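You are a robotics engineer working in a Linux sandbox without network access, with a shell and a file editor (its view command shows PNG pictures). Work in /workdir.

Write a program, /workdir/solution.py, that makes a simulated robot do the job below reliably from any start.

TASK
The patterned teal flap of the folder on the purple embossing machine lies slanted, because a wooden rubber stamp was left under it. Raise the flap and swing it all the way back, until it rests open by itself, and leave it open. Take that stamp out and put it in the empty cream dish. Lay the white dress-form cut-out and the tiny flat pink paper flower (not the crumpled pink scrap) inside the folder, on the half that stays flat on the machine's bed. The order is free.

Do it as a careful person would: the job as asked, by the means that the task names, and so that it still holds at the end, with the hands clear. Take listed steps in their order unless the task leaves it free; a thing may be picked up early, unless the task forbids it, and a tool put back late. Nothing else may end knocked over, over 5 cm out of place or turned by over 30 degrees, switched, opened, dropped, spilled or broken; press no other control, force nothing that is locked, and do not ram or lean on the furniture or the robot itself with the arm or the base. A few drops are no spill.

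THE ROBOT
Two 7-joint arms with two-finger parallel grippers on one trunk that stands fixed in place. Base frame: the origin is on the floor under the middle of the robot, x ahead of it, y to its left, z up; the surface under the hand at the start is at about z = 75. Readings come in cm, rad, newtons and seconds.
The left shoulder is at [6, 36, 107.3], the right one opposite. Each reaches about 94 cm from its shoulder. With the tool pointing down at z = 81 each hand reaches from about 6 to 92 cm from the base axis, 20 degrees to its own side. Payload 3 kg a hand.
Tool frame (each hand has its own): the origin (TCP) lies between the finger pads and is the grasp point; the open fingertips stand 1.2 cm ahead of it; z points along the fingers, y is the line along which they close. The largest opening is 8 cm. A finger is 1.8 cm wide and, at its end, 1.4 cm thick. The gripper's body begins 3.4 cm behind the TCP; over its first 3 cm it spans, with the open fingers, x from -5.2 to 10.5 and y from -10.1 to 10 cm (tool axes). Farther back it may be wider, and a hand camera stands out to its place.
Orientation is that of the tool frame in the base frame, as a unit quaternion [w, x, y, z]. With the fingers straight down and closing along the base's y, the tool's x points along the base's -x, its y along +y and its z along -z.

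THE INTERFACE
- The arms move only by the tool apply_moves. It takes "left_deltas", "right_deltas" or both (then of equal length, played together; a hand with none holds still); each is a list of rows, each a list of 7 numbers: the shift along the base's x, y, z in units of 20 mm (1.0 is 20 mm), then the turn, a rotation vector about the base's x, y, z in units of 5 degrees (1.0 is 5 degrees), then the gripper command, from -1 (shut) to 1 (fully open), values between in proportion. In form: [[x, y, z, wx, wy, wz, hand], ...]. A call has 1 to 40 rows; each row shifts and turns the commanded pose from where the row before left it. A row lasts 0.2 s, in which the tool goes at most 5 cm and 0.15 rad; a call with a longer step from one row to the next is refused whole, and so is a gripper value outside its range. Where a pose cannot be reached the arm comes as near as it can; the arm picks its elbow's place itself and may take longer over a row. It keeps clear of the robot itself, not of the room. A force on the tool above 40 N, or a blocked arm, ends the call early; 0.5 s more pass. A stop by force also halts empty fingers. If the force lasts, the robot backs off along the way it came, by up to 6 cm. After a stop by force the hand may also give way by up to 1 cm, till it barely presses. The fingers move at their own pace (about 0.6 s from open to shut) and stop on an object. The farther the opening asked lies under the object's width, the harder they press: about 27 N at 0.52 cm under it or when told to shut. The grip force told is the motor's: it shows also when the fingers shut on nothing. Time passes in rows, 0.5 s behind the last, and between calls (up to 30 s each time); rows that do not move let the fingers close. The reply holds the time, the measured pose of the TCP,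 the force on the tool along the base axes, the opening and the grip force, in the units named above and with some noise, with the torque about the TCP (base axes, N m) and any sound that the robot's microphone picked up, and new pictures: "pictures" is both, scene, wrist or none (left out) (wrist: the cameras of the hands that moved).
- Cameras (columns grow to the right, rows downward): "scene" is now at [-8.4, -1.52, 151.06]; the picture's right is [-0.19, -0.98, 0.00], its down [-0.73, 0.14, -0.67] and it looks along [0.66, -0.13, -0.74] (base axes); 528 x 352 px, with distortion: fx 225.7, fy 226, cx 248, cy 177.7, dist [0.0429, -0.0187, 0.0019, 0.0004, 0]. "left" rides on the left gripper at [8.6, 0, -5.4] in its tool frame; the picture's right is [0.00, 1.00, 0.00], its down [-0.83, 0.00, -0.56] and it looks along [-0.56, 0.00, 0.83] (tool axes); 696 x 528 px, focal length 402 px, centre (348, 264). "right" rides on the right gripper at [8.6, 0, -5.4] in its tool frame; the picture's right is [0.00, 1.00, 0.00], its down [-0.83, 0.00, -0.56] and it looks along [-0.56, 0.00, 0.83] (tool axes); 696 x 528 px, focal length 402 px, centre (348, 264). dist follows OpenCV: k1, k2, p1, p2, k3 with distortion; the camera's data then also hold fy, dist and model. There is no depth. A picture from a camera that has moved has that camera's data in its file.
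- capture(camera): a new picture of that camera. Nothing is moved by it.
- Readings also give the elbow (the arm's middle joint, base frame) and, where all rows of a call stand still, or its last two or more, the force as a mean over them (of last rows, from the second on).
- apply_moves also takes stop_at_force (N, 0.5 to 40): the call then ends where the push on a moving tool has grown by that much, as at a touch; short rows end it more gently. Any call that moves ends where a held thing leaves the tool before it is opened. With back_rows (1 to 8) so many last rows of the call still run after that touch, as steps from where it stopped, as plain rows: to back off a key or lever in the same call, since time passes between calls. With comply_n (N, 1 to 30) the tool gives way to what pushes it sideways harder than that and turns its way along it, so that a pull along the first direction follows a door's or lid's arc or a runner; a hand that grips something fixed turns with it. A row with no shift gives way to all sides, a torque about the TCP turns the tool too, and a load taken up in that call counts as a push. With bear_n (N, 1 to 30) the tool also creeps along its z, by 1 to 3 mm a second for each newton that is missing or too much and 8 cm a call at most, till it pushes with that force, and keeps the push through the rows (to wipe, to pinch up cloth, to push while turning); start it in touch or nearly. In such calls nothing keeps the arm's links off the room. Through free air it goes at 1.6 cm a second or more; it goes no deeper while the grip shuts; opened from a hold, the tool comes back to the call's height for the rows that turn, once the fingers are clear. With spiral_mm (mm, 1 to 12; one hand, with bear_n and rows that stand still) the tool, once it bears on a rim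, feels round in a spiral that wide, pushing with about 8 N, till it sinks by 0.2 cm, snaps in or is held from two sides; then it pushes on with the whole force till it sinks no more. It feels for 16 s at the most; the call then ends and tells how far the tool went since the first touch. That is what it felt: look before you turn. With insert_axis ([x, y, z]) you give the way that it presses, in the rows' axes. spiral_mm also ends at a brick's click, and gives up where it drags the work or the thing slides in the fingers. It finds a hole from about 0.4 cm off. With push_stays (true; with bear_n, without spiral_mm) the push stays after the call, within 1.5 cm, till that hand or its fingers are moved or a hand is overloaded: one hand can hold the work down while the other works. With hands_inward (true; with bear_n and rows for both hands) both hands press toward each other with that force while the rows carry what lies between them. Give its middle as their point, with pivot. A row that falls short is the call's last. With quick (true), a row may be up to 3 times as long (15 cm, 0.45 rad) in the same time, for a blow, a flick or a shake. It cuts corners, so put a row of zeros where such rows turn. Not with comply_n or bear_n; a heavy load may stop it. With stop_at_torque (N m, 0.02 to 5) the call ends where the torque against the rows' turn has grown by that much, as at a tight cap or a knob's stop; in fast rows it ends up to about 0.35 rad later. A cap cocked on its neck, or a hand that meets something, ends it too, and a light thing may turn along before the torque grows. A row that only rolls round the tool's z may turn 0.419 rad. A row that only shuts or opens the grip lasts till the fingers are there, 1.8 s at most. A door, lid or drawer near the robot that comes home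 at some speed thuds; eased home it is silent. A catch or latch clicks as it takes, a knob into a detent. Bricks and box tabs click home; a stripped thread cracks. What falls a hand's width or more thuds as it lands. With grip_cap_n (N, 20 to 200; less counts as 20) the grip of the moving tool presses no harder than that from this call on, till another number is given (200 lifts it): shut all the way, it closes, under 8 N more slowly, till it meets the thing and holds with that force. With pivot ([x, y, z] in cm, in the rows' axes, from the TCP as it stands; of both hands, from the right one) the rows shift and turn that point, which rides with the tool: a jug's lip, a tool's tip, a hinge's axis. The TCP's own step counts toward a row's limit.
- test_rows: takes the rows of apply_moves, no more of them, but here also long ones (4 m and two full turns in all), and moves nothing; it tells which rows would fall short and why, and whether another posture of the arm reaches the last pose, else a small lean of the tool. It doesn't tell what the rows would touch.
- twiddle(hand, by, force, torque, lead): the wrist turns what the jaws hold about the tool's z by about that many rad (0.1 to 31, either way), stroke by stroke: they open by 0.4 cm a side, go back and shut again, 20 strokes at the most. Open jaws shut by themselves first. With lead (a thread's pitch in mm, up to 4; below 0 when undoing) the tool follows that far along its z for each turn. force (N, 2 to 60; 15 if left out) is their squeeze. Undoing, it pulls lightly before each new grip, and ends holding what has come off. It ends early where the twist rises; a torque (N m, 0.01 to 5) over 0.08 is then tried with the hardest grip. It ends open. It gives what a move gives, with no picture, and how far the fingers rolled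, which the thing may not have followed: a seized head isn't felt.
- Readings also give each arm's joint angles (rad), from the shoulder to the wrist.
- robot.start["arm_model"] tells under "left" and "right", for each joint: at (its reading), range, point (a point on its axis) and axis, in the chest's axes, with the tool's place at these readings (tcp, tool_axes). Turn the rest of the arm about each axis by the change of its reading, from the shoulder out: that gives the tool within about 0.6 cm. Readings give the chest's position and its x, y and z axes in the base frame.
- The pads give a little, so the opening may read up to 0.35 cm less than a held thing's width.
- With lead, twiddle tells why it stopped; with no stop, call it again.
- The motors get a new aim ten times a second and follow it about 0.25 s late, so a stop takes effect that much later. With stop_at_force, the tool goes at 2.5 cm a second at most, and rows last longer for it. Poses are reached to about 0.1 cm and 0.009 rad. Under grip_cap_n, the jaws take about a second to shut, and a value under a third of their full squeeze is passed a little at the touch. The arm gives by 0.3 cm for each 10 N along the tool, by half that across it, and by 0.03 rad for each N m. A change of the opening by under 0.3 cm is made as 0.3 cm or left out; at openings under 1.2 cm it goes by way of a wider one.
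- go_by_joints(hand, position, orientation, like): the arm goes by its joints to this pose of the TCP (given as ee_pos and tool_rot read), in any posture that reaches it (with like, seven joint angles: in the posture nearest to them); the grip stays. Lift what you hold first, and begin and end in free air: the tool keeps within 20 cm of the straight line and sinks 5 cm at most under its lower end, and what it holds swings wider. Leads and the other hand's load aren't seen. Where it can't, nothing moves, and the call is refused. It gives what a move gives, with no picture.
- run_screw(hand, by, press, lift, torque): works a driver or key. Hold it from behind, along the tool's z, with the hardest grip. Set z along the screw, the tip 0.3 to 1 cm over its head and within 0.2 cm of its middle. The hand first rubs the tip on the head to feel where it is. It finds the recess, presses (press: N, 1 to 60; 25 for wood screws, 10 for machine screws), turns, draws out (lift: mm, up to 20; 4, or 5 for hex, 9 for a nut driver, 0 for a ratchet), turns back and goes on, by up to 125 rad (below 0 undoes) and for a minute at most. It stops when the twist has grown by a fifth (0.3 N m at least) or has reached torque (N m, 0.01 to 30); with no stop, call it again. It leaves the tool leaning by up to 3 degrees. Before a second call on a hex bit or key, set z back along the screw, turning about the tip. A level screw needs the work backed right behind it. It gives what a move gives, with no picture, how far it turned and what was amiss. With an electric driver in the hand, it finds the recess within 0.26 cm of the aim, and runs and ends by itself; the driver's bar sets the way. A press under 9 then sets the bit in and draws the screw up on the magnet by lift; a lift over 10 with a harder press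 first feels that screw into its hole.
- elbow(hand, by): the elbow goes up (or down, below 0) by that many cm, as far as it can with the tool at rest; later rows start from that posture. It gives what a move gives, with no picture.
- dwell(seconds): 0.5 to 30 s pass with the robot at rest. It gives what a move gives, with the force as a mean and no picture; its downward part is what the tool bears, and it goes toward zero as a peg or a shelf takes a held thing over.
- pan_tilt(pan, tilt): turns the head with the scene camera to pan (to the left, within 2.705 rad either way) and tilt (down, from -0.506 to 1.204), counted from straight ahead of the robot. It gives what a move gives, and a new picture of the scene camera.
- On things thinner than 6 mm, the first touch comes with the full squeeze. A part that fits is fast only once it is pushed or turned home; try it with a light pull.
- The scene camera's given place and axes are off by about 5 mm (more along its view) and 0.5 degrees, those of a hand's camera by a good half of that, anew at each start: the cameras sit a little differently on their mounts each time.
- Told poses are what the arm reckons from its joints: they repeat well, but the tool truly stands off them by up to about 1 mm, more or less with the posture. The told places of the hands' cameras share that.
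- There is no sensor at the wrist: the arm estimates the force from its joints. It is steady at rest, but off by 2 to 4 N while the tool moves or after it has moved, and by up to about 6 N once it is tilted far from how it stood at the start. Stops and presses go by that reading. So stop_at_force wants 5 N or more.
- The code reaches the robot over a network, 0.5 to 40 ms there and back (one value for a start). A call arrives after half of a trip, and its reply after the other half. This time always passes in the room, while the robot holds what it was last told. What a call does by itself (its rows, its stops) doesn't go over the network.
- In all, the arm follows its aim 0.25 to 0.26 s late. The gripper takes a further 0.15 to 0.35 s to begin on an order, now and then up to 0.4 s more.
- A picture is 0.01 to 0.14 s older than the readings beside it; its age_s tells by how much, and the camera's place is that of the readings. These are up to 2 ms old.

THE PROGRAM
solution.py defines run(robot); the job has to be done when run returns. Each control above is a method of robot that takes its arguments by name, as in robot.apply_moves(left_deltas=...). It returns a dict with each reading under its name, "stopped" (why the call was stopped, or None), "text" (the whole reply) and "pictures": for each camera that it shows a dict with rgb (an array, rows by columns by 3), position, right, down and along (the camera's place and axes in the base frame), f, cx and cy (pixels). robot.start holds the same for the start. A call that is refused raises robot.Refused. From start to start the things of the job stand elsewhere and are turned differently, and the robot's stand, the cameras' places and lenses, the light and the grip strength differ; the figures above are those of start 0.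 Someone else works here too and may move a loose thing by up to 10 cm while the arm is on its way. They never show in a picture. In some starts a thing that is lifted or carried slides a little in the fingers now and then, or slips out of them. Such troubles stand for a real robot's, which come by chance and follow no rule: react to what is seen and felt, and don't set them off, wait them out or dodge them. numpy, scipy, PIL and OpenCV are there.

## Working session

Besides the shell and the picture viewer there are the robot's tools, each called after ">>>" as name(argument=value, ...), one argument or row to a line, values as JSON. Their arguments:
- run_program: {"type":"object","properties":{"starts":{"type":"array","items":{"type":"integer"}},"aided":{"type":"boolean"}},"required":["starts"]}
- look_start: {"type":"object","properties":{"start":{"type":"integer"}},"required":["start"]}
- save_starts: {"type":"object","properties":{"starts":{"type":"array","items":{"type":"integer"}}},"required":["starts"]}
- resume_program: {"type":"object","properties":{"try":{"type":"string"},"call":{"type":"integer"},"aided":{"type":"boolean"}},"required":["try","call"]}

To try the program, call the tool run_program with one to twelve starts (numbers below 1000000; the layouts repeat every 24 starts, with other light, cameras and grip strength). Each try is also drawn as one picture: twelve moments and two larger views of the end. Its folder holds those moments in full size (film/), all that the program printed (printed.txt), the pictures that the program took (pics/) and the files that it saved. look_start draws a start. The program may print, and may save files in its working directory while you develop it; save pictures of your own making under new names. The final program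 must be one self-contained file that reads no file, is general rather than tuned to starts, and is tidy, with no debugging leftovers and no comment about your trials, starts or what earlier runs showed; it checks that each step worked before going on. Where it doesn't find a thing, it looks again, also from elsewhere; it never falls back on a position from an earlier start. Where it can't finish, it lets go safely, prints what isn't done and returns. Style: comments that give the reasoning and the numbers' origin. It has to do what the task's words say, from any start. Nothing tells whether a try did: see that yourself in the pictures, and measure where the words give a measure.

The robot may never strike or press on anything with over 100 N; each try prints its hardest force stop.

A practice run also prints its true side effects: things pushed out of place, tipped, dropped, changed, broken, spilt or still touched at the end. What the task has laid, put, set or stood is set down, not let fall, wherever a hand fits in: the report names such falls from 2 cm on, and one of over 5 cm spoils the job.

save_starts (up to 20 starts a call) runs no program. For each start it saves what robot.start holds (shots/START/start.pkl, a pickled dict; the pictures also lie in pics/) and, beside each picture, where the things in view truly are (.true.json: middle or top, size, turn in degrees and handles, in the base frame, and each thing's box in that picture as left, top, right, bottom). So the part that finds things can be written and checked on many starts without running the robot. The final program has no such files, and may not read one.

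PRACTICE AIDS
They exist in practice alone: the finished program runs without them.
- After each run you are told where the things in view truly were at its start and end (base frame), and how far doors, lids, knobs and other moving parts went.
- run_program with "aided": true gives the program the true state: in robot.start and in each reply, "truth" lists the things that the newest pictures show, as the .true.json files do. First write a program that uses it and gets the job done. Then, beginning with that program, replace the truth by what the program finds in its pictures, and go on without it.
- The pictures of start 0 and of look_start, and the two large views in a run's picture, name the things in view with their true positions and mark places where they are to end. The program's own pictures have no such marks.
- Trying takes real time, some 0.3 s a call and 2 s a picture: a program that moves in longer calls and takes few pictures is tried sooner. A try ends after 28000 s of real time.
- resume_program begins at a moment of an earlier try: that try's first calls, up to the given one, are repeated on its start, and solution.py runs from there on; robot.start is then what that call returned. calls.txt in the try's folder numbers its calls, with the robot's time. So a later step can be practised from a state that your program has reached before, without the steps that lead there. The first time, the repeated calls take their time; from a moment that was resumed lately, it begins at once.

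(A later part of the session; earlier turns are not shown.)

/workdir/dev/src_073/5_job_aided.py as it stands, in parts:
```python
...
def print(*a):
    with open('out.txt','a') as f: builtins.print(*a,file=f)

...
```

>>> run_program(
  starts=[171,172,173,174,175,176,177,178,179,180,181,182],
)

```text
start 171: the program ran to its end; ended at 300 s after 106 calls; force stops 0; side effects: none; picture: runs/073_start171/film.png
truly, at the start (base frame, cm): embossing folder lid middle [86.1, -12.2, 81.4], turned to 20.5 degrees (shut 0.0, open 150.0); rubber stamp middle [85.9, -15.5, 80.2], turned -90.0 degrees; dish top [78.1, 3.6, 75.7], turned -176.0 degrees; chipboard dress form middle [61.8, -15.0, 75.2], turned -90.0 degrees; embossing folder top [85.9, -12.5, 78.9], turned -90.0 degrees; paper flower middle [61.0, -7.0, 75.3], turned -90.0 degrees; punch lever middle [71.8, -32.5, 80.6], turned to -0.0 degrees (shut 0.0, open 20.0); card strip middle [65.5, -23.5, 75.0], turned -86.0 degrees; bead tub middle [63.0, 4.0, 77.8], turned -90.0 degrees; circle punch middle [68.5, -34.5, 77.5], turned -90.0 degrees; paper pad middle [66.4, -50.4, 75.2], turned -110.0 degrees; card kit pack middle [71.2, -47.9, 75.6], turned -110.0 degrees; bead dish middle [78.1, 3.6, 76.6], turned -176.0 degrees; card blank middle [45.0, -55.0, 75.0], turned -90.0 degrees; cream rosette middle [78.6, -47.7, 76.7]; crumpled paper scrap middle [85.4, -28.8, 76.0]
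truly, at the end (base frame, cm): embossing folder lid middle [86.1, -0.1, 82.4], turned to 150.0 degrees (shut 0.0, open 150.0); rubber stamp middle [78.1, 3.4, 77.5], turned -137.0 degrees; dish top [78.1, 3.6, 75.7], turned -176.0 degrees; chipboard dress form middle [83.8, -15.3, 79.0], turned -90.0 degrees; embossing folder top [85.9, -12.5, 78.9], turned -90.0 degrees; paper flower middle [81.8, -10.3, 79.1], turned -76.0 degrees; punch lever middle [71.8, -32.5, 80.6], turned to -0.0 degrees (shut 0.0, open 20.0); card strip middle [65.5, -23.5, 75.0], turned -86.0 degrees; punch ram middle [71.5, -32.5, 78.6], slid to -0.0 (shut 0.0, open 1.6); circle punch middle [68.5, -34.5, 77.5], turned -90.0 degrees; card blank middle [45.0, -55.0, 75.0], turned -90.0 degrees; paper pad middle [66.4, -50.4, 75.2], turned -110.0 degrees; bead tub middle [63.0, 4.0, 77.8], turned -90.0 degrees; card kit pack middle [71.2, -47.9, 75.6], turned -110.0 degrees
truly, parts that move: embossing folder lid turns from 0 (shut) to 150 (open) degrees: 20.5 at the start, 20.5 to 150 on the way, 150 at the end; punch lever turns from 0 (shut) to 20 (open) degrees: -0 at the start, -0 to -0 on the way, -0 at the end; embosser bed slides from 0 (shut) to 228 (open) mm: -0 at the start, -0 to -0 on the way, 0 at the end; embosser crank turns from 0 (shut) to 360 (open) degrees: -0 at the start, -0 to -0 on the way, 0 at the end; embosser roller turns from 0 (shut) to 360 (open) degrees: -0 at the start, -0 to -0 on the way, 0 at the end; punch ram slides from 0 (shut) to 16 (open) mm: -0 at the start, -0 to -0 on the way, -0 at the end
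Done: the flap lies open, the stamp is in the dish, the form and the flower are in the folder.

start 172: the program ran to its end; ended at 313 s after 110 calls; force stops 0; side effects: none; picture: runs/073_start172/film.png
truly, at the start (base frame, cm): embossing folder lid middle [81.1, 2.8, 81.4], turned to 20.5 degrees (shut 0.0, open 150.0); rubber stamp middle [80.9, -0.5, 80.2], turned -90.0 degrees; dish top [71.0, 19.7, 75.7], turned -161.0 degrees; chipboard dress form middle [56.8, 0.0, 75.2], turned -90.0 degrees; embossing folder top [80.9, 2.5, 78.9], turned -90.0 degrees; paper flower middle [56.0, 8.0, 75.3], turned -90.0 degrees; punch lever middle [66.8, -17.5, 80.6], turned to -0.0 degrees (shut 0.0, open 20.0); bead tub middle [58.0, 19.0, 77.8], turned -90.0 degrees; circle punch middle [63.5, -19.5, 77.5], turned -90.0 degrees; card strip middle [60.5, -8.5, 75.0], turned -86.0 degrees; bead dish middle [71.0, 19.7, 76.6], turned -161.0 degrees; card kit pack middle [66.2, -32.9, 75.6], turned -110.0 degrees; paper pad middle [61.4, -35.4, 75.2], turned -110.0 degrees; cream rosette middle [73.6, -32.7, 76.7]; crumpled paper scrap middle [80.4, -13.8, 76.0]; blush rosette middle [77.2, -36.0, 78.6]
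truly, at the end (base frame, cm): embossing folder lid middle [81.1, 14.9, 82.4], turned to 150.0 degrees (shut 0.0, open 150.0); rubber stamp middle [71.0, 19.5, 77.4], turned -121.0 degrees; dish top [71.0, 19.7, 75.7], turned -161.0 degrees; chipboard dress form middle [79.1, -0.4, 79.0], turned -90.0 degrees; embossing folder top [80.9, 2.5, 78.9], turned -90.0 degrees; paper flower middle [77.1, 4.8, 79.1], turned -60.0 degrees; bead tub middle [58.0, 19.0, 77.8], turned -90.0 degrees; card blank middle [40.0, -40.0, 75.0], turned -90.0 degrees; paper pad middle [61.4, -35.4, 75.2], turned -110.0 degrees; punch lever middle [66.8, -17.5, 80.6], turned to -0.0 degrees (shut 0.0, open 20.0); card kit pack middle [66.2, -32.9, 75.6], turned -110.0 degrees; punch ram middle [66.5, -17.5, 78.6], slid to -0.0 (shut 0.0, open 1.6); circle punch middle [63.5, -19.5, 77.5], turned -90.0 degrees; bead dish middle [71.0, 19.7, 76.6], turned -161.0 degrees; card strip middle [60.5, -8.5, 75.0], turned -86.0 degrees; cream rosette middle [73.6, -32.7, 76.7]
truly, parts that move: embossing folder lid turns from 0 (shut) to 150 (open) degrees: 20.5 at the start, 20.5 to 150 on the way, 150 at the end; punch lever turns from 0 (shut) to 20 (open) degrees: -0 at the start, -0 to -0 on the way, -0 at the end; embosser bed slides from 0 (shut) to 228 (open) mm: -0 at the start, -0 to -0 on the way, 0 at the end; punch ram slides from 0 (shut) to 16 (open) mm: -0 at the start, -0 to -0 on the way, -0 at the end; embosser crank turns from 0 (shut) to 360 (open) degrees: -0 at the start, -0 to -0 on the way, 0 at the end; embosser roller turns from 0 (shut) to 360 (open) degrees: -0 at the start, -0 to -0 on the way, 0 at the end
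Done: the flap lies open, the stamp is in the dish, the form and the flower are in the folder.

start 173: the program ran to its end; ended at 290 s after 106 calls; force stops 0; side effects: none; picture: runs/073_start173/film.png
truly, at the start (base frame, cm): embossing folder lid middle [81.1, -7.2, 81.4], turned to 20.5 degrees (shut 0.0, open 150.0); rubber stamp middle [80.9, -10.5, 80.2], turned -90.0 degrees; dish top [66.6, 8.8, 75.7], turned -178.0 degrees; chipboard dress form middle [56.8, -10.0, 75.2], turned -90.0 degrees; embossing folder top [80.9, -7.5, 78.9], turned -90.0 degrees; paper flower middle [56.0, -2.0, 75.3], turned -90.0 degrees; punch lever middle [66.8, -27.5, 80.6], turned to -0.0 degrees (shut 0.0, open 20.0); bead tub middle [58.0, 9.0, 77.8], turned -90.0 degrees; circle punch middle [63.5, -29.5, 77.5], turned -90.0 degrees; card kit pack middle [66.2, -42.9, 75.6], turned -110.0 degrees; paper pad middle [61.4, -45.4, 75.2], turned -110.0 degrees; bead dish middle [66.6, 8.8, 76.6], turned -178.0 degrees; cream rosette middle [73.6, -42.7, 76.7]; blush rosette middle [77.2, -46.0, 78.6]; card strip middle [60.5, -18.5, 75.0], turned -86.0 degrees; powder jar lid middle [77.8, -47.0, 77.6], turned -90.0 degrees
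truly, at the end (base frame, cm): embossing folder lid middle [81.1, 4.9, 82.4], turned to 150.0 degrees (shut 0.0, open 150.0); rubber stamp middle [66.5, 8.6, 77.4], turned -90.0 degrees; dish top [66.6, 8.8, 75.7], turned -178.0 degrees; chipboard dress form middle [79.1, -10.4, 79.0], turned -90.0 degrees; embossing folder top [80.9, -7.5, 78.9], turned -90.0 degrees; paper flower middle [76.8, -5.5, 79.1], turned -77.0 degrees; punch lever middle [66.8, -27.5, 80.6], turned to -0.0 degrees (shut 0.0, open 20.0); circle punch middle [63.5, -29.5, 77.5], turned -90.0 degrees; card strip middle [60.5, -18.5, 75.0], turned -86.0 degrees; card blank middle [40.0, -50.0, 75.0], turned -90.0 degrees; bead tub middle [58.0, 9.0, 77.8], turned -90.0 degrees; paper pad middle [61.4, -45.4, 75.2], turned -110.0 degrees; card kit pack middle [66.2, -42.9, 75.6], turned -110.0 degrees; bead dish middle [66.6, 8.8, 76.6], turned -178.0 degrees; cream rosette middle [73.6, -42.7, 76.7]; blush rosette middle [77.2, -46.0, 78.6]
truly, parts that move: embossing folder lid turns from 0 (shut) to 150 (open) degrees: 20.5 at the start, 20.5 to 150 on the way, 150 at the end; punch lever turns from 0 (shut) to 20 (open) degrees: -0 at the start, -0 to -0 on the way, -0 at the end; embosser bed slides from 0 (shut) to 228 (open) mm: -0 at the start, -0 to -0 on the way, -0 at the end; embosser crank turns from 0 (shut) to 360 (open) degrees: -0 at the start, -0 to -0 on the way, -0 at the end; embosser roller turns from 0 (shut) to 360 (open) degrees: -0 at the start, -0 to -0 on the way, -0 at the end; punch ram slides from 0 (shut) to 16 (open) mm: -0 at the start, -0 to -0 on the way, -0 at the end
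Done: the flap lies open, the stamp is in the dish, the form and the flower are in the folder.

start 174: the program ran to its end; ended at 308 s after 108 calls; force stops 0; side effects: none; picture: runs/073_start174/film.png
truly, at the start (base frame, cm): embossing folder lid middle [76.1, 2.8, 81.4], turned to 20.5 degrees (shut 0.0, open 150.0); rubber stamp middle [75.9, -0.5, 80.2], turned -90.0 degrees; dish top [68.5, 20.2, 75.7], turned 69.0 degrees; chipboard dress form middle [51.8, 0.0, 75.2], turned -90.0 degrees; embossing folder top [75.9, 2.5, 78.9], turned -90.0 degrees; paper flower middle [51.0, 8.0, 75.3], turned -90.0 degrees; punch lever middle [61.8, -17.5, 80.6], turned to -0.0 degrees (shut 0.0, open 20.0); circle punch middle [58.5, -19.5, 77.5], turned -90.0 degrees; card strip middle [55.5, -8.5, 75.0], turned -86.0 degrees; bead tub middle [53.0, 19.0, 77.8], turned -90.0 degrees; embosser crank middle [88.5, -10.2, 87.7], turned to -0.0 degrees (shut 0.0, open 360.0); crumpled paper scrap middle [75.4, -13.8, 76.0]; cream rosette middle [68.6, -32.7, 76.7]; card kit pack middle [61.2, -32.9, 75.6], turned -110.0 degrees; embosser bed middle [76.1, 2.5, 78.5], slid to -0.0 (shut 0.0, open 22.8); blush rosette middle [72.2, -36.0, 78.6]
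truly, at the end (base frame, cm): embossing folder lid middle [76.1, 14.9, 82.4], turned to 150.0 degrees (shut 0.0, open 150.0); rubber stamp middle [68.4, 20.0, 77.4], turned -122.0 degrees; dish top [68.5, 20.2, 75.7], turned 70.0 degrees; chipboard dress form middle [74.0, -0.3, 79.0], turned -90.0 degrees; embossing folder top [75.9, 2.5, 78.9], turned -90.0 degrees; paper flower middle [72.0, 4.9, 79.1], turned -75.0 degrees; bead tub middle [53.0, 19.0, 77.8], turned -90.0 degrees; punch lever middle [61.8, -17.5, 80.6], turned to -0.0 degrees (shut 0.0, open 20.0); paper pad middle [56.4, -35.4, 75.2], turned -110.0 degrees; punch ram middle [61.5, -17.5, 78.6], slid to -0.0 (shut 0.0, open 1.6); card kit pack middle [61.2, -32.9, 75.6], turned -110.0 degrees; card blank middle [35.0, -40.0, 75.0], turned -90.0 degrees; circle punch middle [58.5, -19.5, 77.5], turned -90.0 degrees; cream rosette middle [68.6, -32.7, 76.7]; blush rosette middle [72.2, -36.0, 78.6]; bead dish middle [68.5, 20.2, 76.6], turned 70.0 degrees
truly, parts that move: embossing folder lid turns from 0 (shut) to 150 (open) degrees: 20.5 at the start, 20.5 to 150 on the way, 150 at the end; punch lever turns from 0 (shut) to 20 (open) degrees: -0 at the start, -0 to -0 on the way, -0 at the end; embosser crank turns from 0 (shut) to 360 (open) degrees: -0 at the start, -0 to -0 on the way, 0 at the end; embosser bed slides from 0 (shut) to 228 (open) mm: -0 at the start, -0 to -0 on the way, 0 at the end; punch ram slides from 0 (shut) to 16 (open) mm: -0 at the start, -0 to -0 on the way, -0 at the end; embosser roller turns from 0 (shut) to 360 (open) degrees: -0 at the start, -0 to -0 on the way, 0 at the end
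Done: the flap lies open, the stamp is in the dish, the form and the flower are in the folder.

start 175: the program ran to its end; ended at 304 s after 106 calls; force stops 0; side effects: none; picture: runs/073_start175/film.png
truly, at the start (base frame, cm): embossing folder lid middle [81.1, -12.2, 81.4], turned to 20.5 degrees (shut 0.0, open 150.0); rubber stamp middle [80.9, -15.5, 80.2], turned -90.0 degrees; dish top [75.3, 3.6, 75.7], turned 93.0 degrees; chipboard dress form middle [56.8, -15.0, 75.2], turned -90.0 degrees; embossing folder top [80.9, -12.5, 78.9], turned -90.0 degrees; paper flower middle [56.0, -7.0, 75.3], turned -90.0 degrees; punch lever middle [66.8, -32.5, 80.6], turned to -0.0 degrees (shut 0.0, open 20.0); circle punch middle [63.5, -34.5, 77.5], turned -90.0 degrees; bead tub middle [58.0, 4.0, 77.8], turned -90.0 degrees; card kit pack middle [66.2, -47.9, 75.6], turned -109.0 degrees; paper pad middle [61.4, -50.4, 75.2], turned -109.0 degrees; card strip middle [60.5, -23.5, 75.0], turned -86.0 degrees; bead dish middle [75.3, 3.6, 76.6], turned 93.0 degrees; cream rosette middle [73.6, -47.7, 76.7]; blush rosette middle [77.2, -51.0, 78.6]; powder jar lid middle [77.8, -52.0, 77.6], turned -90.0 degrees
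truly, at the end (base frame, cm): embossing folder lid middle [81.1, -0.1, 82.4], turned to 150.0 degrees (shut 0.0, open 150.0); rubber stamp middle [75.4, 3.3, 77.4], turned -119.0 degrees; dish top [75.3, 3.6, 75.7], turned 92.0 degrees; chipboard dress form middle [78.4, -15.2, 79.0], turned -90.0 degrees; embossing folder top [80.9, -12.5, 78.9], turned -90.0 degrees; paper flower middle [76.9, -10.1, 79.1], turned -75.0 degrees; punch lever middle [66.8, -32.5, 80.6], turned to -0.0 degrees (shut 0.0, open 20.0); card strip middle [60.5, -23.5, 75.0], turned -86.0 degrees; circle punch middle [63.5, -34.5, 77.5], turned -90.0 degrees; paper pad middle [61.4, -50.4, 75.2], turned -109.0 degrees; card blank middle [40.0, -55.0, 75.0], turned -90.0 degrees; bead tub middle [58.0, 4.0, 77.8], turned -90.0 degrees; card kit pack middle [66.2, -47.9, 75.6], turned -109.0 degrees; cream rosette middle [73.6, -47.7, 76.7]; crumpled paper scrap middle [80.4, -28.8, 76.0]
truly, parts that move: embossing folder lid turns from 0 (shut) to 150 (open) degrees: 20.5 at the start, 20.5 to 150 on the way, 150 at the end; punch lever turns from 0 (shut) to 20 (open) degrees: -0 at the start, -0 to -0 on the way, -0 at the end; embosser bed slides from 0 (shut) to 228 (open) mm: -0 at the start, -0 to -0 on the way, 0 at the end; embosser crank turns from 0 (shut) to 360 (open) degrees: -0 at the start, -0 to -0 on the way, 0 at the end; embosser roller turns from 0 (shut) to 360 (open) degrees: -0 at the start, -0 to -0 on the way, 0 at the end; punch ram slides from 0 (shut) to 16 (open) mm: -0 at the start, -0 to -0 on the way, -0 at the end
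Done: the flap lies open, the stamp is in the dish, the form and the flower are in the folder.

start 176: the program ran to its end; ended at 291 s after 106 calls; force stops 0; side effects: none; picture: runs/073_start176/film.png
truly, at the start (base frame, cm): embossing folder lid middle [81.1, 7.8, 81.4], turned to 20.5 degrees (shut 0.0, open 150.0); rubber stamp middle [80.9, 4.5, 80.2], turned -90.0 degrees; dish top [65.3, 13.8, 75.7], turned 173.0 degrees; chipboard dress form middle [56.8, 5.0, 75.2], turned -90.0 degrees; embossing folder top [80.9, 7.5, 78.9], turned -90.0 degrees; paper flower middle [56.0, 13.0, 75.3], turned -90.0 degrees; punch lever middle [66.8, -12.5, 80.6], turned to -0.0 degrees (shut 0.0, open 20.0); bead tub middle [58.0, 24.0, 77.8], turned -90.0 degrees; circle punch middle [63.5, -14.5, 77.5], turned -90.0 degrees; paper pad middle [61.4, -30.4, 75.2], turned -110.0 degrees; card kit pack middle [66.2, -27.9, 75.6], turned -110.0 degrees; card strip middle [60.5, -3.5, 75.0], turned -86.0 degrees; cream rosette middle [73.6, -27.7, 76.7]; card blank middle [40.0, -35.0, 75.0], turned -90.0 degrees; blush rosette middle [77.2, -31.0, 78.6]; bead dish middle [65.3, 13.8, 76.6], turned 173.0 degrees
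truly, at the end (base frame, cm): embossing folder lid middle [81.1, 19.9, 82.4], turned to 150.0 degrees (shut 0.0, open 150.0); rubber stamp middle [65.3, 13.7, 77.4], turned -89.0 degrees; dish top [65.3, 13.8, 75.7], turned 173.0 degrees; chipboard dress form middle [79.0, 4.6, 79.0], turned -91.0 degrees; embossing folder top [80.9, 7.5, 78.9], turned -90.0 degrees; paper flower middle [76.9, 9.7, 79.1], turned -82.0 degrees; bead tub middle [58.0, 24.0, 77.8], turned -90.0 degrees; card blank middle [40.0, -35.0, 75.0], turned -90.0 degrees; paper pad middle [61.4, -30.4, 75.2], turned -110.0 degrees; card kit pack middle [66.2, -27.9, 75.6], turned -110.0 degrees; punch lever middle [66.8, -12.5, 80.6], turned to -0.0 degrees (shut 0.0, open 20.0); punch ram middle [66.5, -12.5, 78.6], slid to -0.0 (shut 0.0, open 1.6); bead dish middle [65.3, 13.8, 76.6], turned 173.0 degrees; circle punch middle [63.5, -14.5, 77.5], turned -90.0 degrees; cream rosette middle [73.6, -27.7, 76.7]; blush rosette middle [77.2, -31.0, 78.6]
truly, parts that move: embossing folder lid turns from 0 (shut) to 150 (open) degrees: 20.5 at the start, 20.5 to 150 on the way, 150 at the end; punch lever turns from 0 (shut) to 20 (open) degrees: -0 at the start, -0 to -0 on the way, -0 at the end; embosser bed slides from 0 (shut) to 228 (open) mm: -0 at the start, -0 to -0 on the way, 0 at the end; punch ram slides from 0 (shut) to 16 (open) mm: -0 at the start, -0 to -0 on the way, -0 at the end; embosser crank turns from 0 (shut) to 360 (open) degrees: -0 at the start, -0 to -0 on the way, 0 at the end; embosser roller turns from 0 (shut) to 360 (open) degrees: -0 at the start, -0 to -0 on the way, 0 at the end
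Done: the flap lies open, the stamp is in the dish, the form and the flower are in the folder.

start 177: the program ran to its end; ended at 291 s after 103 calls; force stops 0; side effects: none; picture: runs/073_start177/film.png
truly, at the start (base frame, cm): embossing folder lid middle [81.1, -2.2, 81.4], turned to 20.5 degrees (shut 0.0, open 150.0); rubber stamp middle [80.9, -5.5, 80.2], turned -90.0 degrees; dish top [70.2, 15.0, 75.7], turned 6.0 degrees; chipboard dress form middle [56.8, -5.0, 75.2], turned -90.0 degrees; embossing folder top [80.9, -2.5, 78.9], turned -90.0 degrees; paper flower middle [56.0, 3.0, 75.3], turned -90.0 degrees; punch lever middle [66.8, -22.5, 80.6], turned to -0.0 degrees (shut 0.0, open 20.0); bead tub middle [58.0, 14.0, 77.8], turned -90.0 degrees; circle punch middle [63.5, -24.5, 77.5], turned -90.0 degrees; card kit pack middle [66.2, -37.9, 75.6], turned -109.0 degrees; paper pad middle [61.4, -40.4, 75.2], turned -109.0 degrees; card strip middle [60.5, -13.5, 75.0], turned -86.0 degrees; cream rosette middle [73.6, -37.7, 76.7]; blush rosette middle [77.2, -41.0, 78.6]; bead dish middle [70.2, 15.0, 76.6], turned 6.0 degrees; powder jar lid middle [77.8, -42.0, 77.6], turned -90.0 degrees
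truly, at the end (base frame, cm): embossing folder lid middle [81.1, 9.9, 82.4], turned to 150.0 degrees (shut 0.0, open 150.0); rubber stamp middle [70.2, 14.8, 77.4], turned -122.0 degrees; dish top [70.2, 15.0, 75.7], turned 6.0 degrees; chipboard dress form middle [77.6, -5.3, 79.0], turned -90.0 degrees; embossing folder top [80.9, -2.5, 78.9], turned -90.0 degrees; paper flower middle [76.9, -0.2, 79.1], turned -59.0 degrees; punch lever middle [66.8, -22.5, 80.6], turned to -0.0 degrees (shut 0.0, open 20.0); card blank middle [40.0, -45.0, 75.0], turned -90.0 degrees; bead tub middle [58.0, 14.0, 77.8], turned -90.0 degrees; punch ram middle [66.5, -22.5, 78.6], slid to -0.0 (shut 0.0, open 1.6); paper pad middle [61.4, -40.4, 75.2], turned -109.0 degrees; circle punch middle [63.5, -24.5, 77.5], turned -90.0 degrees; card kit pack middle [66.2, -37.9, 75.6], turned -109.0 degrees; card strip middle [60.5, -13.5, 75.0], turned -86.0 degrees; cream rosette middle [73.6, -37.7, 76.7]; bead dish middle [70.2, 15.0, 76.6], turned 6.0 degrees
truly, parts that move: embossing folder lid turns from 0 (shut) to 150 (open) degrees: 20.5 at the start, 20.5 to 150 on the way, 150 at the end; punch lever turns from 0 (shut) to 20 (open) degrees: -0 at the start, -0 to -0 on the way, -0 at the end; embosser bed slides from 0 (shut) to 228 (open) mm: -0 at the start, -0 to -0 on the way, 0 at the end; embosser crank turns from 0 (shut) to 360 (open) degrees: -0 at the start, -0 to -0 on the way, 0 at the end; punch ram slides from 0 (shut) to 16 (open) mm: -0 at the start, -0 to -0 on the way, -0 at the end; embosser roller turns from 0 (shut) to 360 (open) degrees: -0 at the start, -0 to -0 on the way, 0 at the end
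Done: the flap lies open, the stamp is in the dish, the form and the flower are in the folder.

start 178: the program ran to its end; ended at 309 s after 108 calls; force stops 0; side effects: none; picture: runs/073_start178/film.png
truly, at the start (base frame, cm): embossing folder lid middle [76.1, 2.8, 81.4], turned to 20.5 degrees (shut 0.0, open 150.0); rubber stamp middle [75.9, -0.5, 80.2], turned -90.0 degrees; dish top [68.3, 19.9, 75.7], turned 82.0 degrees; chipboard dress form middle [51.8, 0.0, 75.2], turned -90.0 degrees; embossing folder top [75.9, 2.5, 78.9], turned -90.0 degrees; paper flower middle [51.0, 8.0, 75.3], turned -90.0 degrees; punch lever middle [61.8, -17.5, 80.6], turned to -0.0 degrees (shut 0.0, open 20.0); embosser crank middle [88.5, -10.2, 87.7], turned to -0.0 degrees (shut 0.0, open 360.0); circle punch middle [58.5, -19.5, 77.5], turned -90.0 degrees; blush rosette middle [72.2, -36.0, 78.6]; cream rosette middle [68.6, -32.7, 76.7]; pearl paint cap middle [78.2, -40.8, 83.2], turned 10.0 degrees; pearl paint cap middle [76.3, -42.8, 83.2], turned -30.0 degrees; crumpled paper scrap middle [75.4, -13.8, 76.0]; powder jar lid middle [72.8, -37.0, 77.6], turned -90.0 degrees; card kit pack middle [61.2, -32.9, 75.6], turned -110.0 degrees
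truly, at the end (base frame, cm): embossing folder lid middle [76.1, 14.9, 82.4], turned to 150.0 degrees (shut 0.0, open 150.0); rubber stamp middle [68.2, 19.8, 77.4], turned -122.0 degrees; dish top [68.3, 19.9, 75.7], turned 82.0 degrees; chipboard dress form middle [73.9, -0.3, 79.0], turned -91.0 degrees; embossing folder top [75.9, 2.5, 78.9], turned -90.0 degrees; paper flower middle [71.8, 4.8, 79.1], turned -59.0 degrees; bead tub middle [53.0, 19.0, 77.8], turned -90.0 degrees; punch lever middle [61.8, -17.5, 80.6], turned to -0.0 degrees (shut 0.0, open 20.0); paper pad middle [56.4, -35.4, 75.2], turned -110.0 degrees; punch ram middle [61.5, -17.5, 78.6], slid to -0.0 (shut 0.0, open 1.6); card kit pack middle [61.2, -32.9, 75.6], turned -110.0 degrees; card blank middle [35.0, -40.0, 75.0], turned -90.0 degrees; circle punch middle [58.5, -19.5, 77.5], turned -90.0 degrees; cream rosette middle [68.6, -32.7, 76.7]; blush rosette middle [72.2, -36.0, 78.6]; bead dish middle [68.3, 19.9, 76.6], turned 82.0 degrees
truly, parts that move: embossing folder lid turns from 0 (shut) to 150 (open) degrees: 20.5 at the start, 20.5 to 150 on the way, 150 at the end; punch lever turns from 0 (shut) to 20 (open) degrees: -0 at the start, -0 to -0 on the way, -0 at the end; embosser crank turns from 0 (shut) to 360 (open) degrees: -0 at the start, -0 to -0 on the way, 0 at the end; embosser bed slides from 0 (shut) to 228 (open) mm: -0 at the start, -0 to -0 on the way, 0 at the end; punch ram slides from 0 (shut) to 16 (open) mm: -0 at the start, -0 to -0 on the way, -0 at the end; embosser roller turns from 0 (shut) to 360 (open) degrees: -0 at the start, -0 to -0 on the way, 0 at the end
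Done: the flap lies open, the stamp is in the dish, the form and the flower are in the folder.

start 179: the program ran to its end; ended at 370 s after 125 calls; force stops 0; side effects: none; picture: runs/073_start179/film.png
truly, at the start (base frame, cm): embossing folder lid middle [81.1, -2.2, 81.4], turned to 20.5 degrees (shut 0.0, open 150.0); rubber stamp middle [80.9, -5.5, 80.2], turned -90.0 degrees; dish top [69.7, 15.5, 75.7], turned 123.0 degrees; chipboard dress form middle [56.8, -5.0, 75.2], turned -90.0 degrees; embossing folder top [80.9, -2.5, 78.9], turned -90.0 degrees; paper flower middle [56.0, 3.0, 75.3], turned -90.0 degrees; bead tub middle [58.0, 14.0, 77.8], turned -90.0 degrees; punch lever middle [66.8, -22.5, 80.6], turned to -0.0 degrees (shut 0.0, open 20.0); circle punch middle [63.5, -24.5, 77.5], turned -90.0 degrees; card strip middle [60.5, -13.5, 75.0], turned -86.0 degrees; bead dish middle [69.7, 15.5, 76.6], turned 123.0 degrees; paper pad middle [61.4, -40.4, 75.2], turned -110.0 degrees; card kit pack middle [66.2, -37.9, 75.6], turned -110.0 degrees; cream rosette middle [73.6, -37.7, 76.7]; card blank middle [40.0, -45.0, 75.0], turned -90.0 degrees; blush rosette middle [77.2, -41.0, 78.6]
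truly, at the end (base frame, cm): embossing folder lid middle [81.1, 9.9, 82.4], turned to 150.0 degrees (shut 0.0, open 150.0); rubber stamp middle [69.4, 15.6, 77.4], turned 176.0 degrees; dish top [69.7, 15.5, 75.7], turned 123.0 degrees; chipboard dress form middle [78.9, -5.4, 79.0], turned -90.0 degrees; embossing folder top [80.9, -2.5, 78.9], turned -90.0 degrees; paper flower middle [76.9, -0.3, 79.1], turned -59.0 degrees; punch lever middle [66.8, -22.5, 80.6], turned to -0.0 degrees (shut 0.0, open 20.0); card blank middle [40.0, -45.0, 75.0], turned -90.0 degrees; bead tub middle [58.0, 14.0, 77.8], turned -90.0 degrees; punch ram middle [66.5, -22.5, 78.6], slid to -0.0 (shut 0.0, open 1.6); paper pad middle [61.4, -40.4, 75.2], turned -110.0 degrees; circle punch middle [63.5, -24.5, 77.5], turned -90.0 degrees; card kit pack middle [66.2, -37.9, 75.6], turned -110.0 degrees; card strip middle [60.5, -13.5, 75.0], turned -86.0 degrees; bead dish middle [69.7, 15.5, 76.6], turned 123.0 degrees; cream rosette middle [73.6, -37.7, 76.7]
truly, parts that move: embossing folder lid turns from 0 (shut) to 150 (open) degrees: 20.5 at the start, 20.5 to 150 on the way, 150 at the end; punch lever turns from 0 (shut) to 20 (open) degrees: -0 at the start, -0 to -0 on the way, -0 at the end; embosser bed slides from 0 (shut) to 228 (open) mm: -0 at the start, -0 to -0 on the way, 0 at the end; embosser crank turns from 0 (shut) to 360 (open) degrees: -0 at the start, -0 to -0 on the way, 0 at the end; punch ram slides from 0 (shut) to 16 (open) mm: -0 at the start, -0 to -0 on the way, -0 at the end; embosser roller turns from 0 (shut) to 360 (open) degrees: -0 at the start, -0 to -0 on the way, 0 at the end
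Done: the flap lies open, the stamp is in the dish, the form and the flower are in the folder.

start 180: the program ran to its end; ended at 296 s after 106 calls; force stops 0; side effects: none; picture: runs/073_start180/film.png
truly, at the start (base frame, cm): embossing folder lid middle [76.1, -2.2, 81.4], turned to 20.5 degrees (shut 0.0, open 150.0); rubber stamp middle [75.9, -5.5, 80.2], turned -90.0 degrees; dish top [66.3, 15.1, 75.7], turned -125.0 degrees; chipboard dress form middle [51.8, -5.0, 75.2], turned -90.0 degrees; embossing folder top [75.9, -2.5, 78.9], turned -90.0 degrees; paper flower middle [51.0, 3.0, 75.3], turned -90.0 degrees; punch lever middle [61.8, -22.5, 80.6], turned to -0.0 degrees (shut 0.0, open 20.0); circle punch middle [58.5, -24.5, 77.5], turned -90.0 degrees; card strip middle [55.5, -13.5, 75.0], turned -86.0 degrees; bead tub middle [53.0, 14.0, 77.8], turned -90.0 degrees; card kit pack middle [61.2, -37.9, 75.6], turned -110.0 degrees; paper pad middle [56.4, -40.4, 75.2], turned -110.0 degrees; bead dish middle [66.3, 15.1, 76.6], turned -125.0 degrees; cream rosette middle [68.6, -37.7, 76.7]; blush rosette middle [72.2, -41.0, 78.6]; crumpled paper scrap middle [75.4, -18.8, 76.0]
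truly, at the end (base frame, cm): embossing folder lid middle [76.1, 9.9, 82.4], turned to 150.0 degrees (shut 0.0, open 150.0); rubber stamp middle [66.2, 15.0, 77.4], turned -119.0 degrees; dish top [66.3, 15.1, 75.7], turned -125.0 degrees; chipboard dress form middle [73.6, -5.4, 79.0], turned -90.0 degrees; embossing folder top [75.9, -2.5, 78.9], turned -90.0 degrees; paper flower middle [72.0, -0.4, 79.1], turned -59.0 degrees; punch lever middle [61.8, -22.5, 80.6], turned to -0.0 degrees (shut 0.0, open 20.0); punch ram middle [61.5, -22.5, 78.6], slid to -0.0 (shut 0.0, open 1.6); bead tub middle [53.0, 14.0, 77.8], turned -90.0 degrees; paper pad middle [56.4, -40.4, 75.2], turned -110.0 degrees; circle punch middle [58.5, -24.5, 77.5], turned -90.0 degrees; card kit pack middle [61.2, -37.9, 75.6], turned -110.0 degrees; card blank middle [35.0, -45.0, 75.0], turned -90.0 degrees; card strip middle [55.5, -13.5, 75.0], turned -86.0 degrees; cream rosette middle [68.6, -37.7, 76.7]; bead dish middle [66.3, 15.1, 76.6], turned -125.0 degrees
truly, parts that move: embossing folder lid turns from 0 (shut) to 150 (open) degrees: 20.5 at the start, 20.5 to 150 on the way, 150 at the end; punch lever turns from 0 (shut) to 20 (open) degrees: -0 at the start, -0 to -0 on the way, -0 at the end; embosser bed slides from 0 (shut) to 228 (open) mm: -0 at the start, -0 to -0 on the way, 0 at the end; embosser crank turns from 0 (shut) to 360 (open) degrees: -0 at the start, -0 to -0 on the way, 0 at the end; punch ram slides from 0 (shut) to 16 (open) mm: -0 at the start, -0 to -0 on the way, -0 at the end; embosser roller turns from 0 (shut) to 360 (open) degrees: -0 at the start, -0 to -0 on the way, 0 at the end
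Done: the flap lies open, the stamp is in the dish, the form and the flower are in the folder.

start 181: the program ran to its end; ended at 303 s after 106 calls; force stops 1, the hardest at 40 N; side effects: none; picture: runs/073_start181/film.png
truly, at the start (base frame, cm): embossing folder lid middle [76.1, -7.2, 81.4], turned to 20.5 degrees (shut 0.0, open 150.0); rubber stamp middle [75.9, -10.5, 80.2], turned -90.0 degrees; dish top [65.2, 10.0, 75.7], turned -82.0 degrees; chipboard dress form middle [51.8, -10.0, 75.2], turned -90.0 degrees; embossing folder top [75.9, -7.5, 78.9], turned -90.0 degrees; paper flower middle [51.0, -2.0, 75.3], turned -90.0 degrees; bead tub middle [53.0, 9.0, 77.8], turned -90.0 degrees; bead dish middle [65.2, 10.0, 76.6], turned -82.0 degrees; punch lever middle [61.8, -27.5, 80.6], turned to -0.0 degrees (shut 0.0, open 20.0); circle punch middle [58.5, -29.5, 77.5], turned -90.0 degrees; card strip middle [55.5, -18.5, 75.0], turned -86.0 degrees; embosser crank middle [88.5, -20.2, 87.7], turned to -0.0 degrees (shut 0.0, open 360.0); card kit pack middle [61.2, -42.9, 75.6], turned -110.0 degrees; crumpled paper scrap middle [75.4, -23.8, 76.0]
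truly, at the end (base frame, cm): embossing folder lid middle [76.1, 4.9, 82.4], turned to 150.0 degrees (shut 0.0, open 150.0); rubber stamp middle [65.1, 9.9, 77.4], turned -106.0 degrees; dish top [65.2, 10.0, 75.7], turned -82.0 degrees; chipboard dress form middle [74.0, -10.3, 79.0], turned -90.0 degrees; embossing folder top [75.9, -7.5, 78.9], turned -90.0 degrees; paper flower middle [72.0, -5.3, 79.1], turned -59.0 degrees; punch lever middle [61.8, -27.5, 80.6], turned to -0.0 degrees (shut 0.0, open 20.0); circle punch middle [58.5, -29.5, 77.5], turned -90.0 degrees; card strip middle [55.5, -18.5, 75.0], turned -86.0 degrees; paper pad middle [56.4, -45.4, 75.2], turned -110.0 degrees; bead tub middle [53.0, 9.0, 77.8], turned -90.0 degrees; card kit pack middle [61.2, -42.9, 75.6], turned -110.0 degrees; card blank middle [35.0, -50.0, 75.0], turned -90.0 degrees; cream rosette middle [68.6, -42.7, 76.7]; bead dish middle [65.2, 10.0, 76.6], turned -82.0 degrees; blush rosette middle [72.2, -46.0, 78.6]
truly, parts that move: embossing folder lid turns from 0 (shut) to 150 (open) degrees: 20.5 at the start, 20.5 to 150 on the way, 150 at the end; punch lever turns from 0 (shut) to 20 (open) degrees: -0 at the start, -0 to -0 on the way, -0 at the end; embosser crank turns from 0 (shut) to 360 (open) degrees: -0 at the start, -0 to -0 on the way, 0 at the end; embosser bed slides from 0 (shut) to 228 (open) mm: -0 at the start, -0 to -0 on the way, 0 at the end; embosser roller turns from 0 (shut) to 360 (open) degrees: -0 at the start, -0 to -0 on the way, 0 at the end; punch ram slides from 0 (shut) to 16 (open) mm: -0 at the start, -0 to -0 on the way, -0 at the end
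Done: the flap lies open, the stamp is in the dish, the form and the flower are in the folder.

start 182: the program ran to its end; ended at 303 s after 106 calls; force stops 0; side effects: none; picture: runs/073_start182/film.png
truly, at the start (base frame, cm): embossing folder lid middle [81.1, -2.2, 81.4], turned to 20.5 degrees (shut 0.0, open 150.0); rubber stamp middle [80.9, -5.5, 80.2], turned -90.0 degrees; dish top [70.6, 14.9, 75.7], turned 25.0 degrees; chipboard dress form middle [56.8, -5.0, 75.2], turned -90.0 degrees; embossing folder top [80.9, -2.5, 78.9], turned -90.0 degrees; paper flower middle [56.0, 3.0, 75.3], turned -90.0 degrees; punch lever middle [66.8, -22.5, 80.6], turned to -0.0 degrees (shut 0.0, open 20.0); circle punch middle [63.5, -24.5, 77.5], turned -90.0 degrees; card strip middle [60.5, -13.5, 75.0], turned -86.0 degrees; bead tub middle [58.0, 14.0, 77.8], turned -90.0 degrees; crumpled paper scrap middle [80.4, -18.8, 76.0]; embosser crank middle [93.5, -15.2, 87.7], turned to -0.0 degrees (shut 0.0, open 360.0); card kit pack middle [66.2, -37.9, 75.6], turned -110.0 degrees; cream rosette middle [73.6, -37.7, 76.7]; embosser bed middle [81.1, -2.5, 78.5], slid to -0.0 (shut 0.0, open 22.8); paper pad middle [61.4, -40.4, 75.2], turned -110.0 degrees
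truly, at the end (base frame, cm): embossing folder lid middle [81.1, 9.9, 82.4], turned to 150.0 degrees (shut 0.0, open 150.0); rubber stamp middle [70.8, 14.8, 77.4], turned -120.0 degrees; dish top [70.6, 14.9, 75.7], turned 25.0 degrees; chipboard dress form middle [78.7, -5.5, 79.0], turned -90.0 degrees; embossing folder top [80.9, -2.5, 78.9], turned -90.0 degrees; paper flower middle [77.0, -0.5, 79.1], turned -76.0 degrees; punch lever middle [66.8, -22.5, 80.6], turned to -0.0 degrees (shut 0.0, open 20.0); card blank middle [40.0, -45.0, 75.0], turned -90.0 degrees; bead tub middle [58.0, 14.0, 77.8], turned -90.0 degrees; punch ram middle [66.5, -22.5, 78.6], slid to -0.0 (shut 0.0, open 1.6); paper pad middle [61.4, -40.4, 75.2], turned -110.0 degrees; circle punch middle [63.5, -24.5, 77.5], turned -90.0 degrees; card kit pack middle [66.2, -37.9, 75.6], turned -110.0 degrees; card strip middle [60.5, -13.5, 75.0], turned -86.0 degrees; cream rosette middle [73.6, -37.7, 76.7]; bead dish middle [70.6, 14.9, 76.6], turned 25.0 degrees
truly, parts that move: embossing folder lid turns from 0 (shut) to 150 (open) degrees: 20.5 at the start, 20.5 to 150 on the way, 150 at the end; punch lever turns from 0 (shut) to 20 (open) degrees: -0 at the start, -0 to -0 on the way, -0 at the end; embosser crank turns from 0 (shut) to 360 (open) degrees: -0 at the start, -0 to -0 on the way, 0 at the end; embosser bed slides from 0 (shut) to 228 (open) mm: -0 at the start, -0 to -0 on the way, 0 at the end; embosser roller turns from 0 (shut) to 360 (open) degrees: -0 at the start, -0 to -0 on the way, 0 at the end; punch ram slides from 0 (shut) to 16 (open) mm: -0 at the start, -0 to -0 on the way, -0 at the end
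Done: the flap lies open, the stamp is in the dish, the form and the flower are in the folder.
```

```bash
cd /workdir; for s in 181 180 179 177; do awk '{printf "%s", ($4=="capture")?"C":"."}' runs/073_start$s/calls.txt; echo " $s"; done; paste <(cut -d' ' -f1,2,4- runs/073_start181/calls.txt) <(cut -d' ' -f2,4- runs/073_start180/calls.txt) | awk '{d1=$2-p1; d2=$4-p2; p1=$2; p2=$4; printf "%s %s %.1f %.1f\n",$1,$3,d1,d2}' | tr '\n' ';'; ls runs/073_start181 runs/073_start181/film
```

```text
..C.C.C.............C.C.C.C........C......C.C.C............C.C.C.C..............C.C.C.C.............C.C.C. 181
..C.C.C.............C.C.C.C........C......C.C.C............C.C.C.C..............C.C.C.C.............C.C.C. 180
..C.C.C.............C.C.C.C..........C.C.C..C........C......C.C.C.............C.C.C.C..............C.C.C.C.............C.C.C. 179
..C.C.C.............C.C.C.C........C......C.C.C............C.C.C.C...........C.C.C.C.............C.C.C. 177
1 apply_moves 2.7 2.7;2 apply_moves 2.3 2.1;3 capture 0.1 0.0;4 apply_moves 2.1 2.0;5 capture 0.1 0.0;6 apply_moves 1.8 1.8;7 capture 0.0 0.0;8 apply_moves 24.1 20.9;9 apply_moves 1.6 1.5;10 apply_moves 2.3 2.4;11 apply_moves 1.6 1.5;12 apply_moves 3.0 3.1;13 apply_moves 1.4 1.5;14 apply_moves 3.0 3.0;15 apply_moves 1.1 1.1;16 apply_moves 2.3 2.2;17 apply_moves 1.5 1.3;18 apply_moves 1.6 1.5;19 apply_moves 1.7 1.5;20 apply_moves 2.8 2.7;21 capture 0.0 0.0;22 apply_moves 2.2 2.0;23 capture 0.0 0.0;24 apply_moves 1.8 1.8;25 capture 0.1 0.0;26 apply_moves 32.1 32.1;27 capture 0.1 0.0;28 apply_moves 2.4 2.4;29 apply_moves 2.9 2.9;30 apply_moves 3.0 2.9;31 apply_moves 2.0 1.5;32 apply_moves 1.1 1.1;33 apply_moves 2.1 2.1;34 apply_moves 2.8 2.7;35 apply_moves 1.1 1.3;36 capture 0.1 0.0;37 apply_moves 1.5 1.4;38 apply_moves 3.1 3.2;39 apply_moves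 1.4 1.3;40 apply_moves 1.5 1.5;41 apply_moves 1.4 1.5;42 apply_moves 3.1 3.1;43 capture 0.1 0.0;44 apply_moves 2.0 2.0;45 capture 0.0 0.0;46 apply_moves 1.9 1.8;47 capture 0.0 0.0;48 apply_moves 12.4 11.7;49 apply_moves 3.8 3.6;50 apply_moves 1.7 1.5;51 apply_moves 2.4 2.4;52 apply_moves 1.7 1.5;53 apply_moves 3.0 2.9;54 apply_moves 1.5 1.5;55 apply_moves 2.6 2.5;56 apply_moves 1.3 1.5;57 apply_moves 1.5 1.5;58 apply_moves 3.4 3.3;59 apply_moves 3.0 2.9;60 capture 0.0 0.0;61 apply_moves 2.0 2.2;62 capture 0.1 0.0;63 apply_moves 1.8 1.8;64 capture 0.0 0.0;65 apply_moves 22.0 21.0;66 capture 0.0 0.0;67 apply_moves 4.4 4.0;68 apply_moves 2.9 2.9;69 apply_moves 3.3 3.2;70 apply_moves 0.7 0.7;71 apply_moves 2.5 2.3;72 apply_moves 2.0 1.9;73 apply_moves 2.9 2.9;74 apply_moves 0.8 0.8;75 apply_moves 2.9 4.0;76 apply_moves 0.7 0.7;77 apply_moves 1.6 1.5;78 apply_moves 1.5 1.5;79 apply_moves 1.9 1.7;80 apply_moves 2.8 2.7;81 capture 0.1 0.1;82 apply_moves 2.0 1.9;83 capture 0.0 0.0;84 apply_moves 1.9 1.8;85 capture 0.0 0.0;86 apply_moves 22.1 22.4;87 capture 0.0 0.0;88 apply_moves 3.2 3.5;89 apply_moves 2.8 2.9;90 apply_moves 3.5 3.7;91 apply_moves 0.7 0.8;92 apply_moves 2.5 2.5;93 apply_moves 1.8 1.6;94 apply_moves 2.7 2.7;95 apply_moves 3.4 3.3;96 apply_moves 0.7 0.7;97 apply_moves 1.5 1.3;98 apply_moves 1.6 1.5;99 apply_moves 1.9 1.7;100 apply_moves 3.2 3.2;101 capture 0.0 0.0;102 apply_moves 2.1 2.0;103 capture 0.0 0.0;104 apply_moves 1.8 1.9;105 capture 0.1 0.0;106 apply_moves 21.2 22.5;runs/073_start181:
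calls.txt
film
film.png
pics
printed.txt
solution.py

runs/073_start181/film:
00_0s.png
01_33s.png
02_53s.png
03_93s.png
04_105s.png
05_117s.png
06_147s.png
07_165s.png
08_202s.png
09_226s.png
10_278s.png
11_303s.png
```

View /workdir/runs/073_start181/film.png

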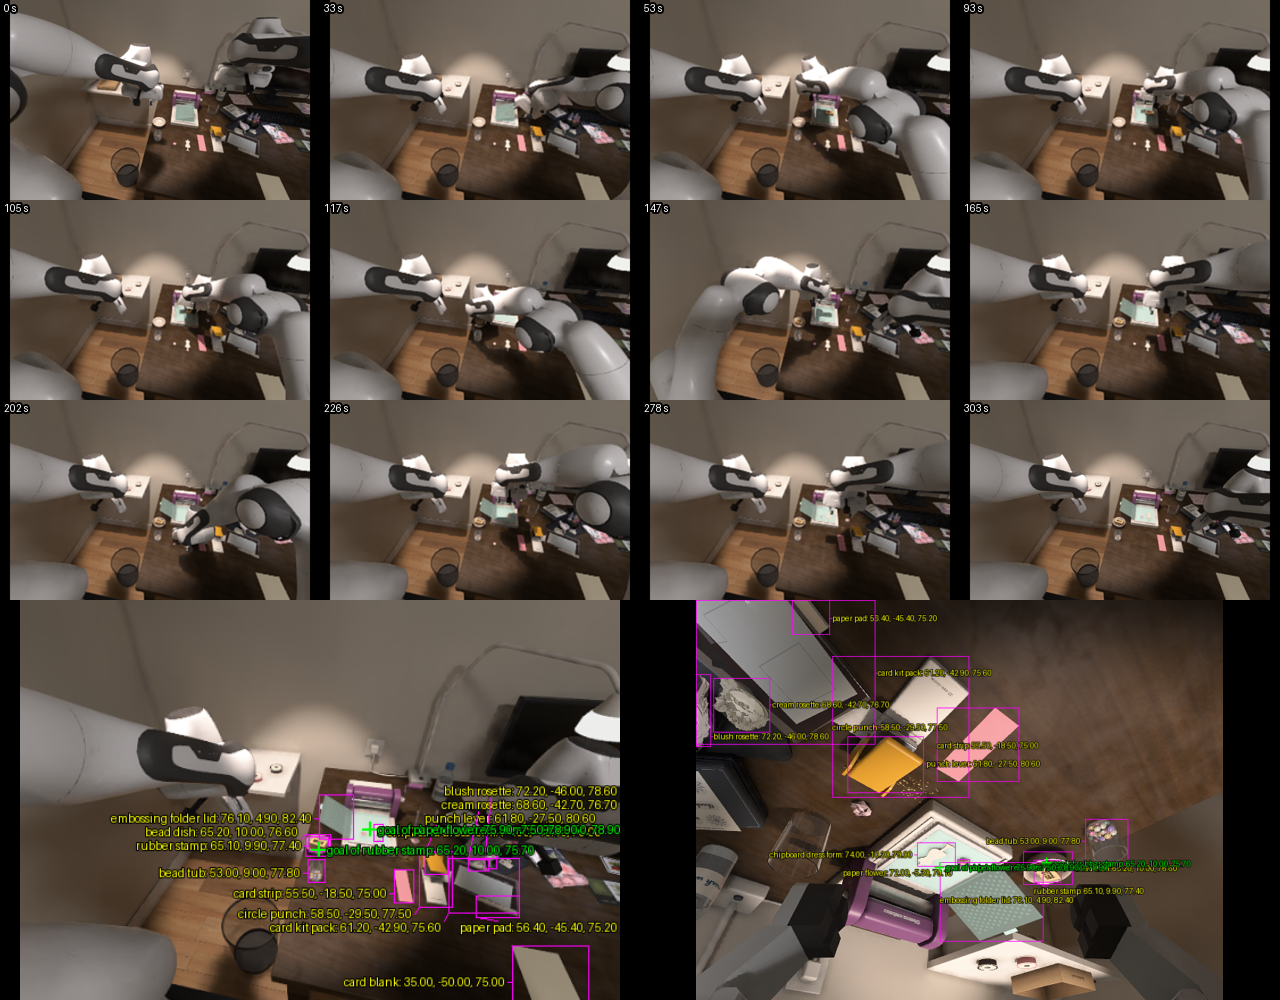

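```bash
cd /workdir; cat dev/exp.sh; cat src/9_exp.py; cat > solution.py <<'EOF'
def run(robot):
    print(robot.start["stopped"]); print(robot.start["text"][:1500])
EOF
```

```text
cd /workdir; bash build.sh dev >/dev/null; cat src/9_exp.py /tmp/e.py >> solution.py; python3 -m py_compile solution.py

# ======== experiments from a resumed moment
def _setup(robot,layout=0):
    st=pickle.load(open(f'/workdir/shots/{layout}/start.pkl','rb')); r=robot.dwell(seconds=0.5)
    class R: start=dict(st,**{'chest position':r['chest position']})
    job=Job(R); job.arms.robot=job.eyes.robot=robot; job.eyes.mount_errors={h:[] for h in HANDS}
    job.arms.readings=r; _J[:]=[job.arms]
    for h in HANDS: job.arms.opening[h]=r[h+'_grip_width'] if r[h+'_grip_width']<7.9 else OPEN
    t={t['name']:t for c in ('scene','left','right') for t in robot.capture(camera=c)['truth']}
    lid=t['embossing folder lid']
    job.room.machine=Machine(*lid['pivot'][:2],0.,lid['now'])
    if 'bead dish' in t: job.room.dish=np.array(t['bead dish']['centre'][:2])
    job.t=t
    return job
def carry_on(robot,fallen,only=False):
    job=_setup(robot)
    if job.room.dish is None: job.room.dish=np.array([68.3,19.9])
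    for n in fallen:
        job.fallen.add(n); job.last_held[n]=np.array(job.t[_N[n]]['centre'])+(2,1,2) if _N[n] in job.t else job.room.machine.to_base([-10,-6,80])
    if job.room.machine.flap>120 and 'stamp' not in fallen: job.stamp=Thing('stamp',np.array([*job.room.dish,76.2]),0,LOOKS['stamp'].size,.5)
    try:
        job.survey()
        while not all(job.settled(t) for t in job.tasks): job.survey()
        print('ENDED, left',[t for t in job.tasks if t not in job.done],dict(job.tries))
    except (GiveUp,robot.Refused) as e: print('GAVE UP',e,dict(job.tries))
    job.let_go()
def tru(job,name,hand='right'):
    r=job.arms.robot.capture(camera=hand)
    return next((t for t in r['truth'] if t['name']==_N[name]),None)
def show(job,tag,name='flower',hand='right'):
    t=tru(job,name,hand); p=job.arms.pose(hand); r=job.arms.readings
    _print(tag,'z %.2f w %.2f gf %.1f F'%(p[2],job.arms.width(hand),r[hand+'_grasp_force']),r[hand+'_contact_force'],t and ((np.array(t['centre'])-p[:3])@axes_of(p),t['centre'][2],t['yaw'],t['tilt']),(r['stopped'] or '')[:40]); return t
```

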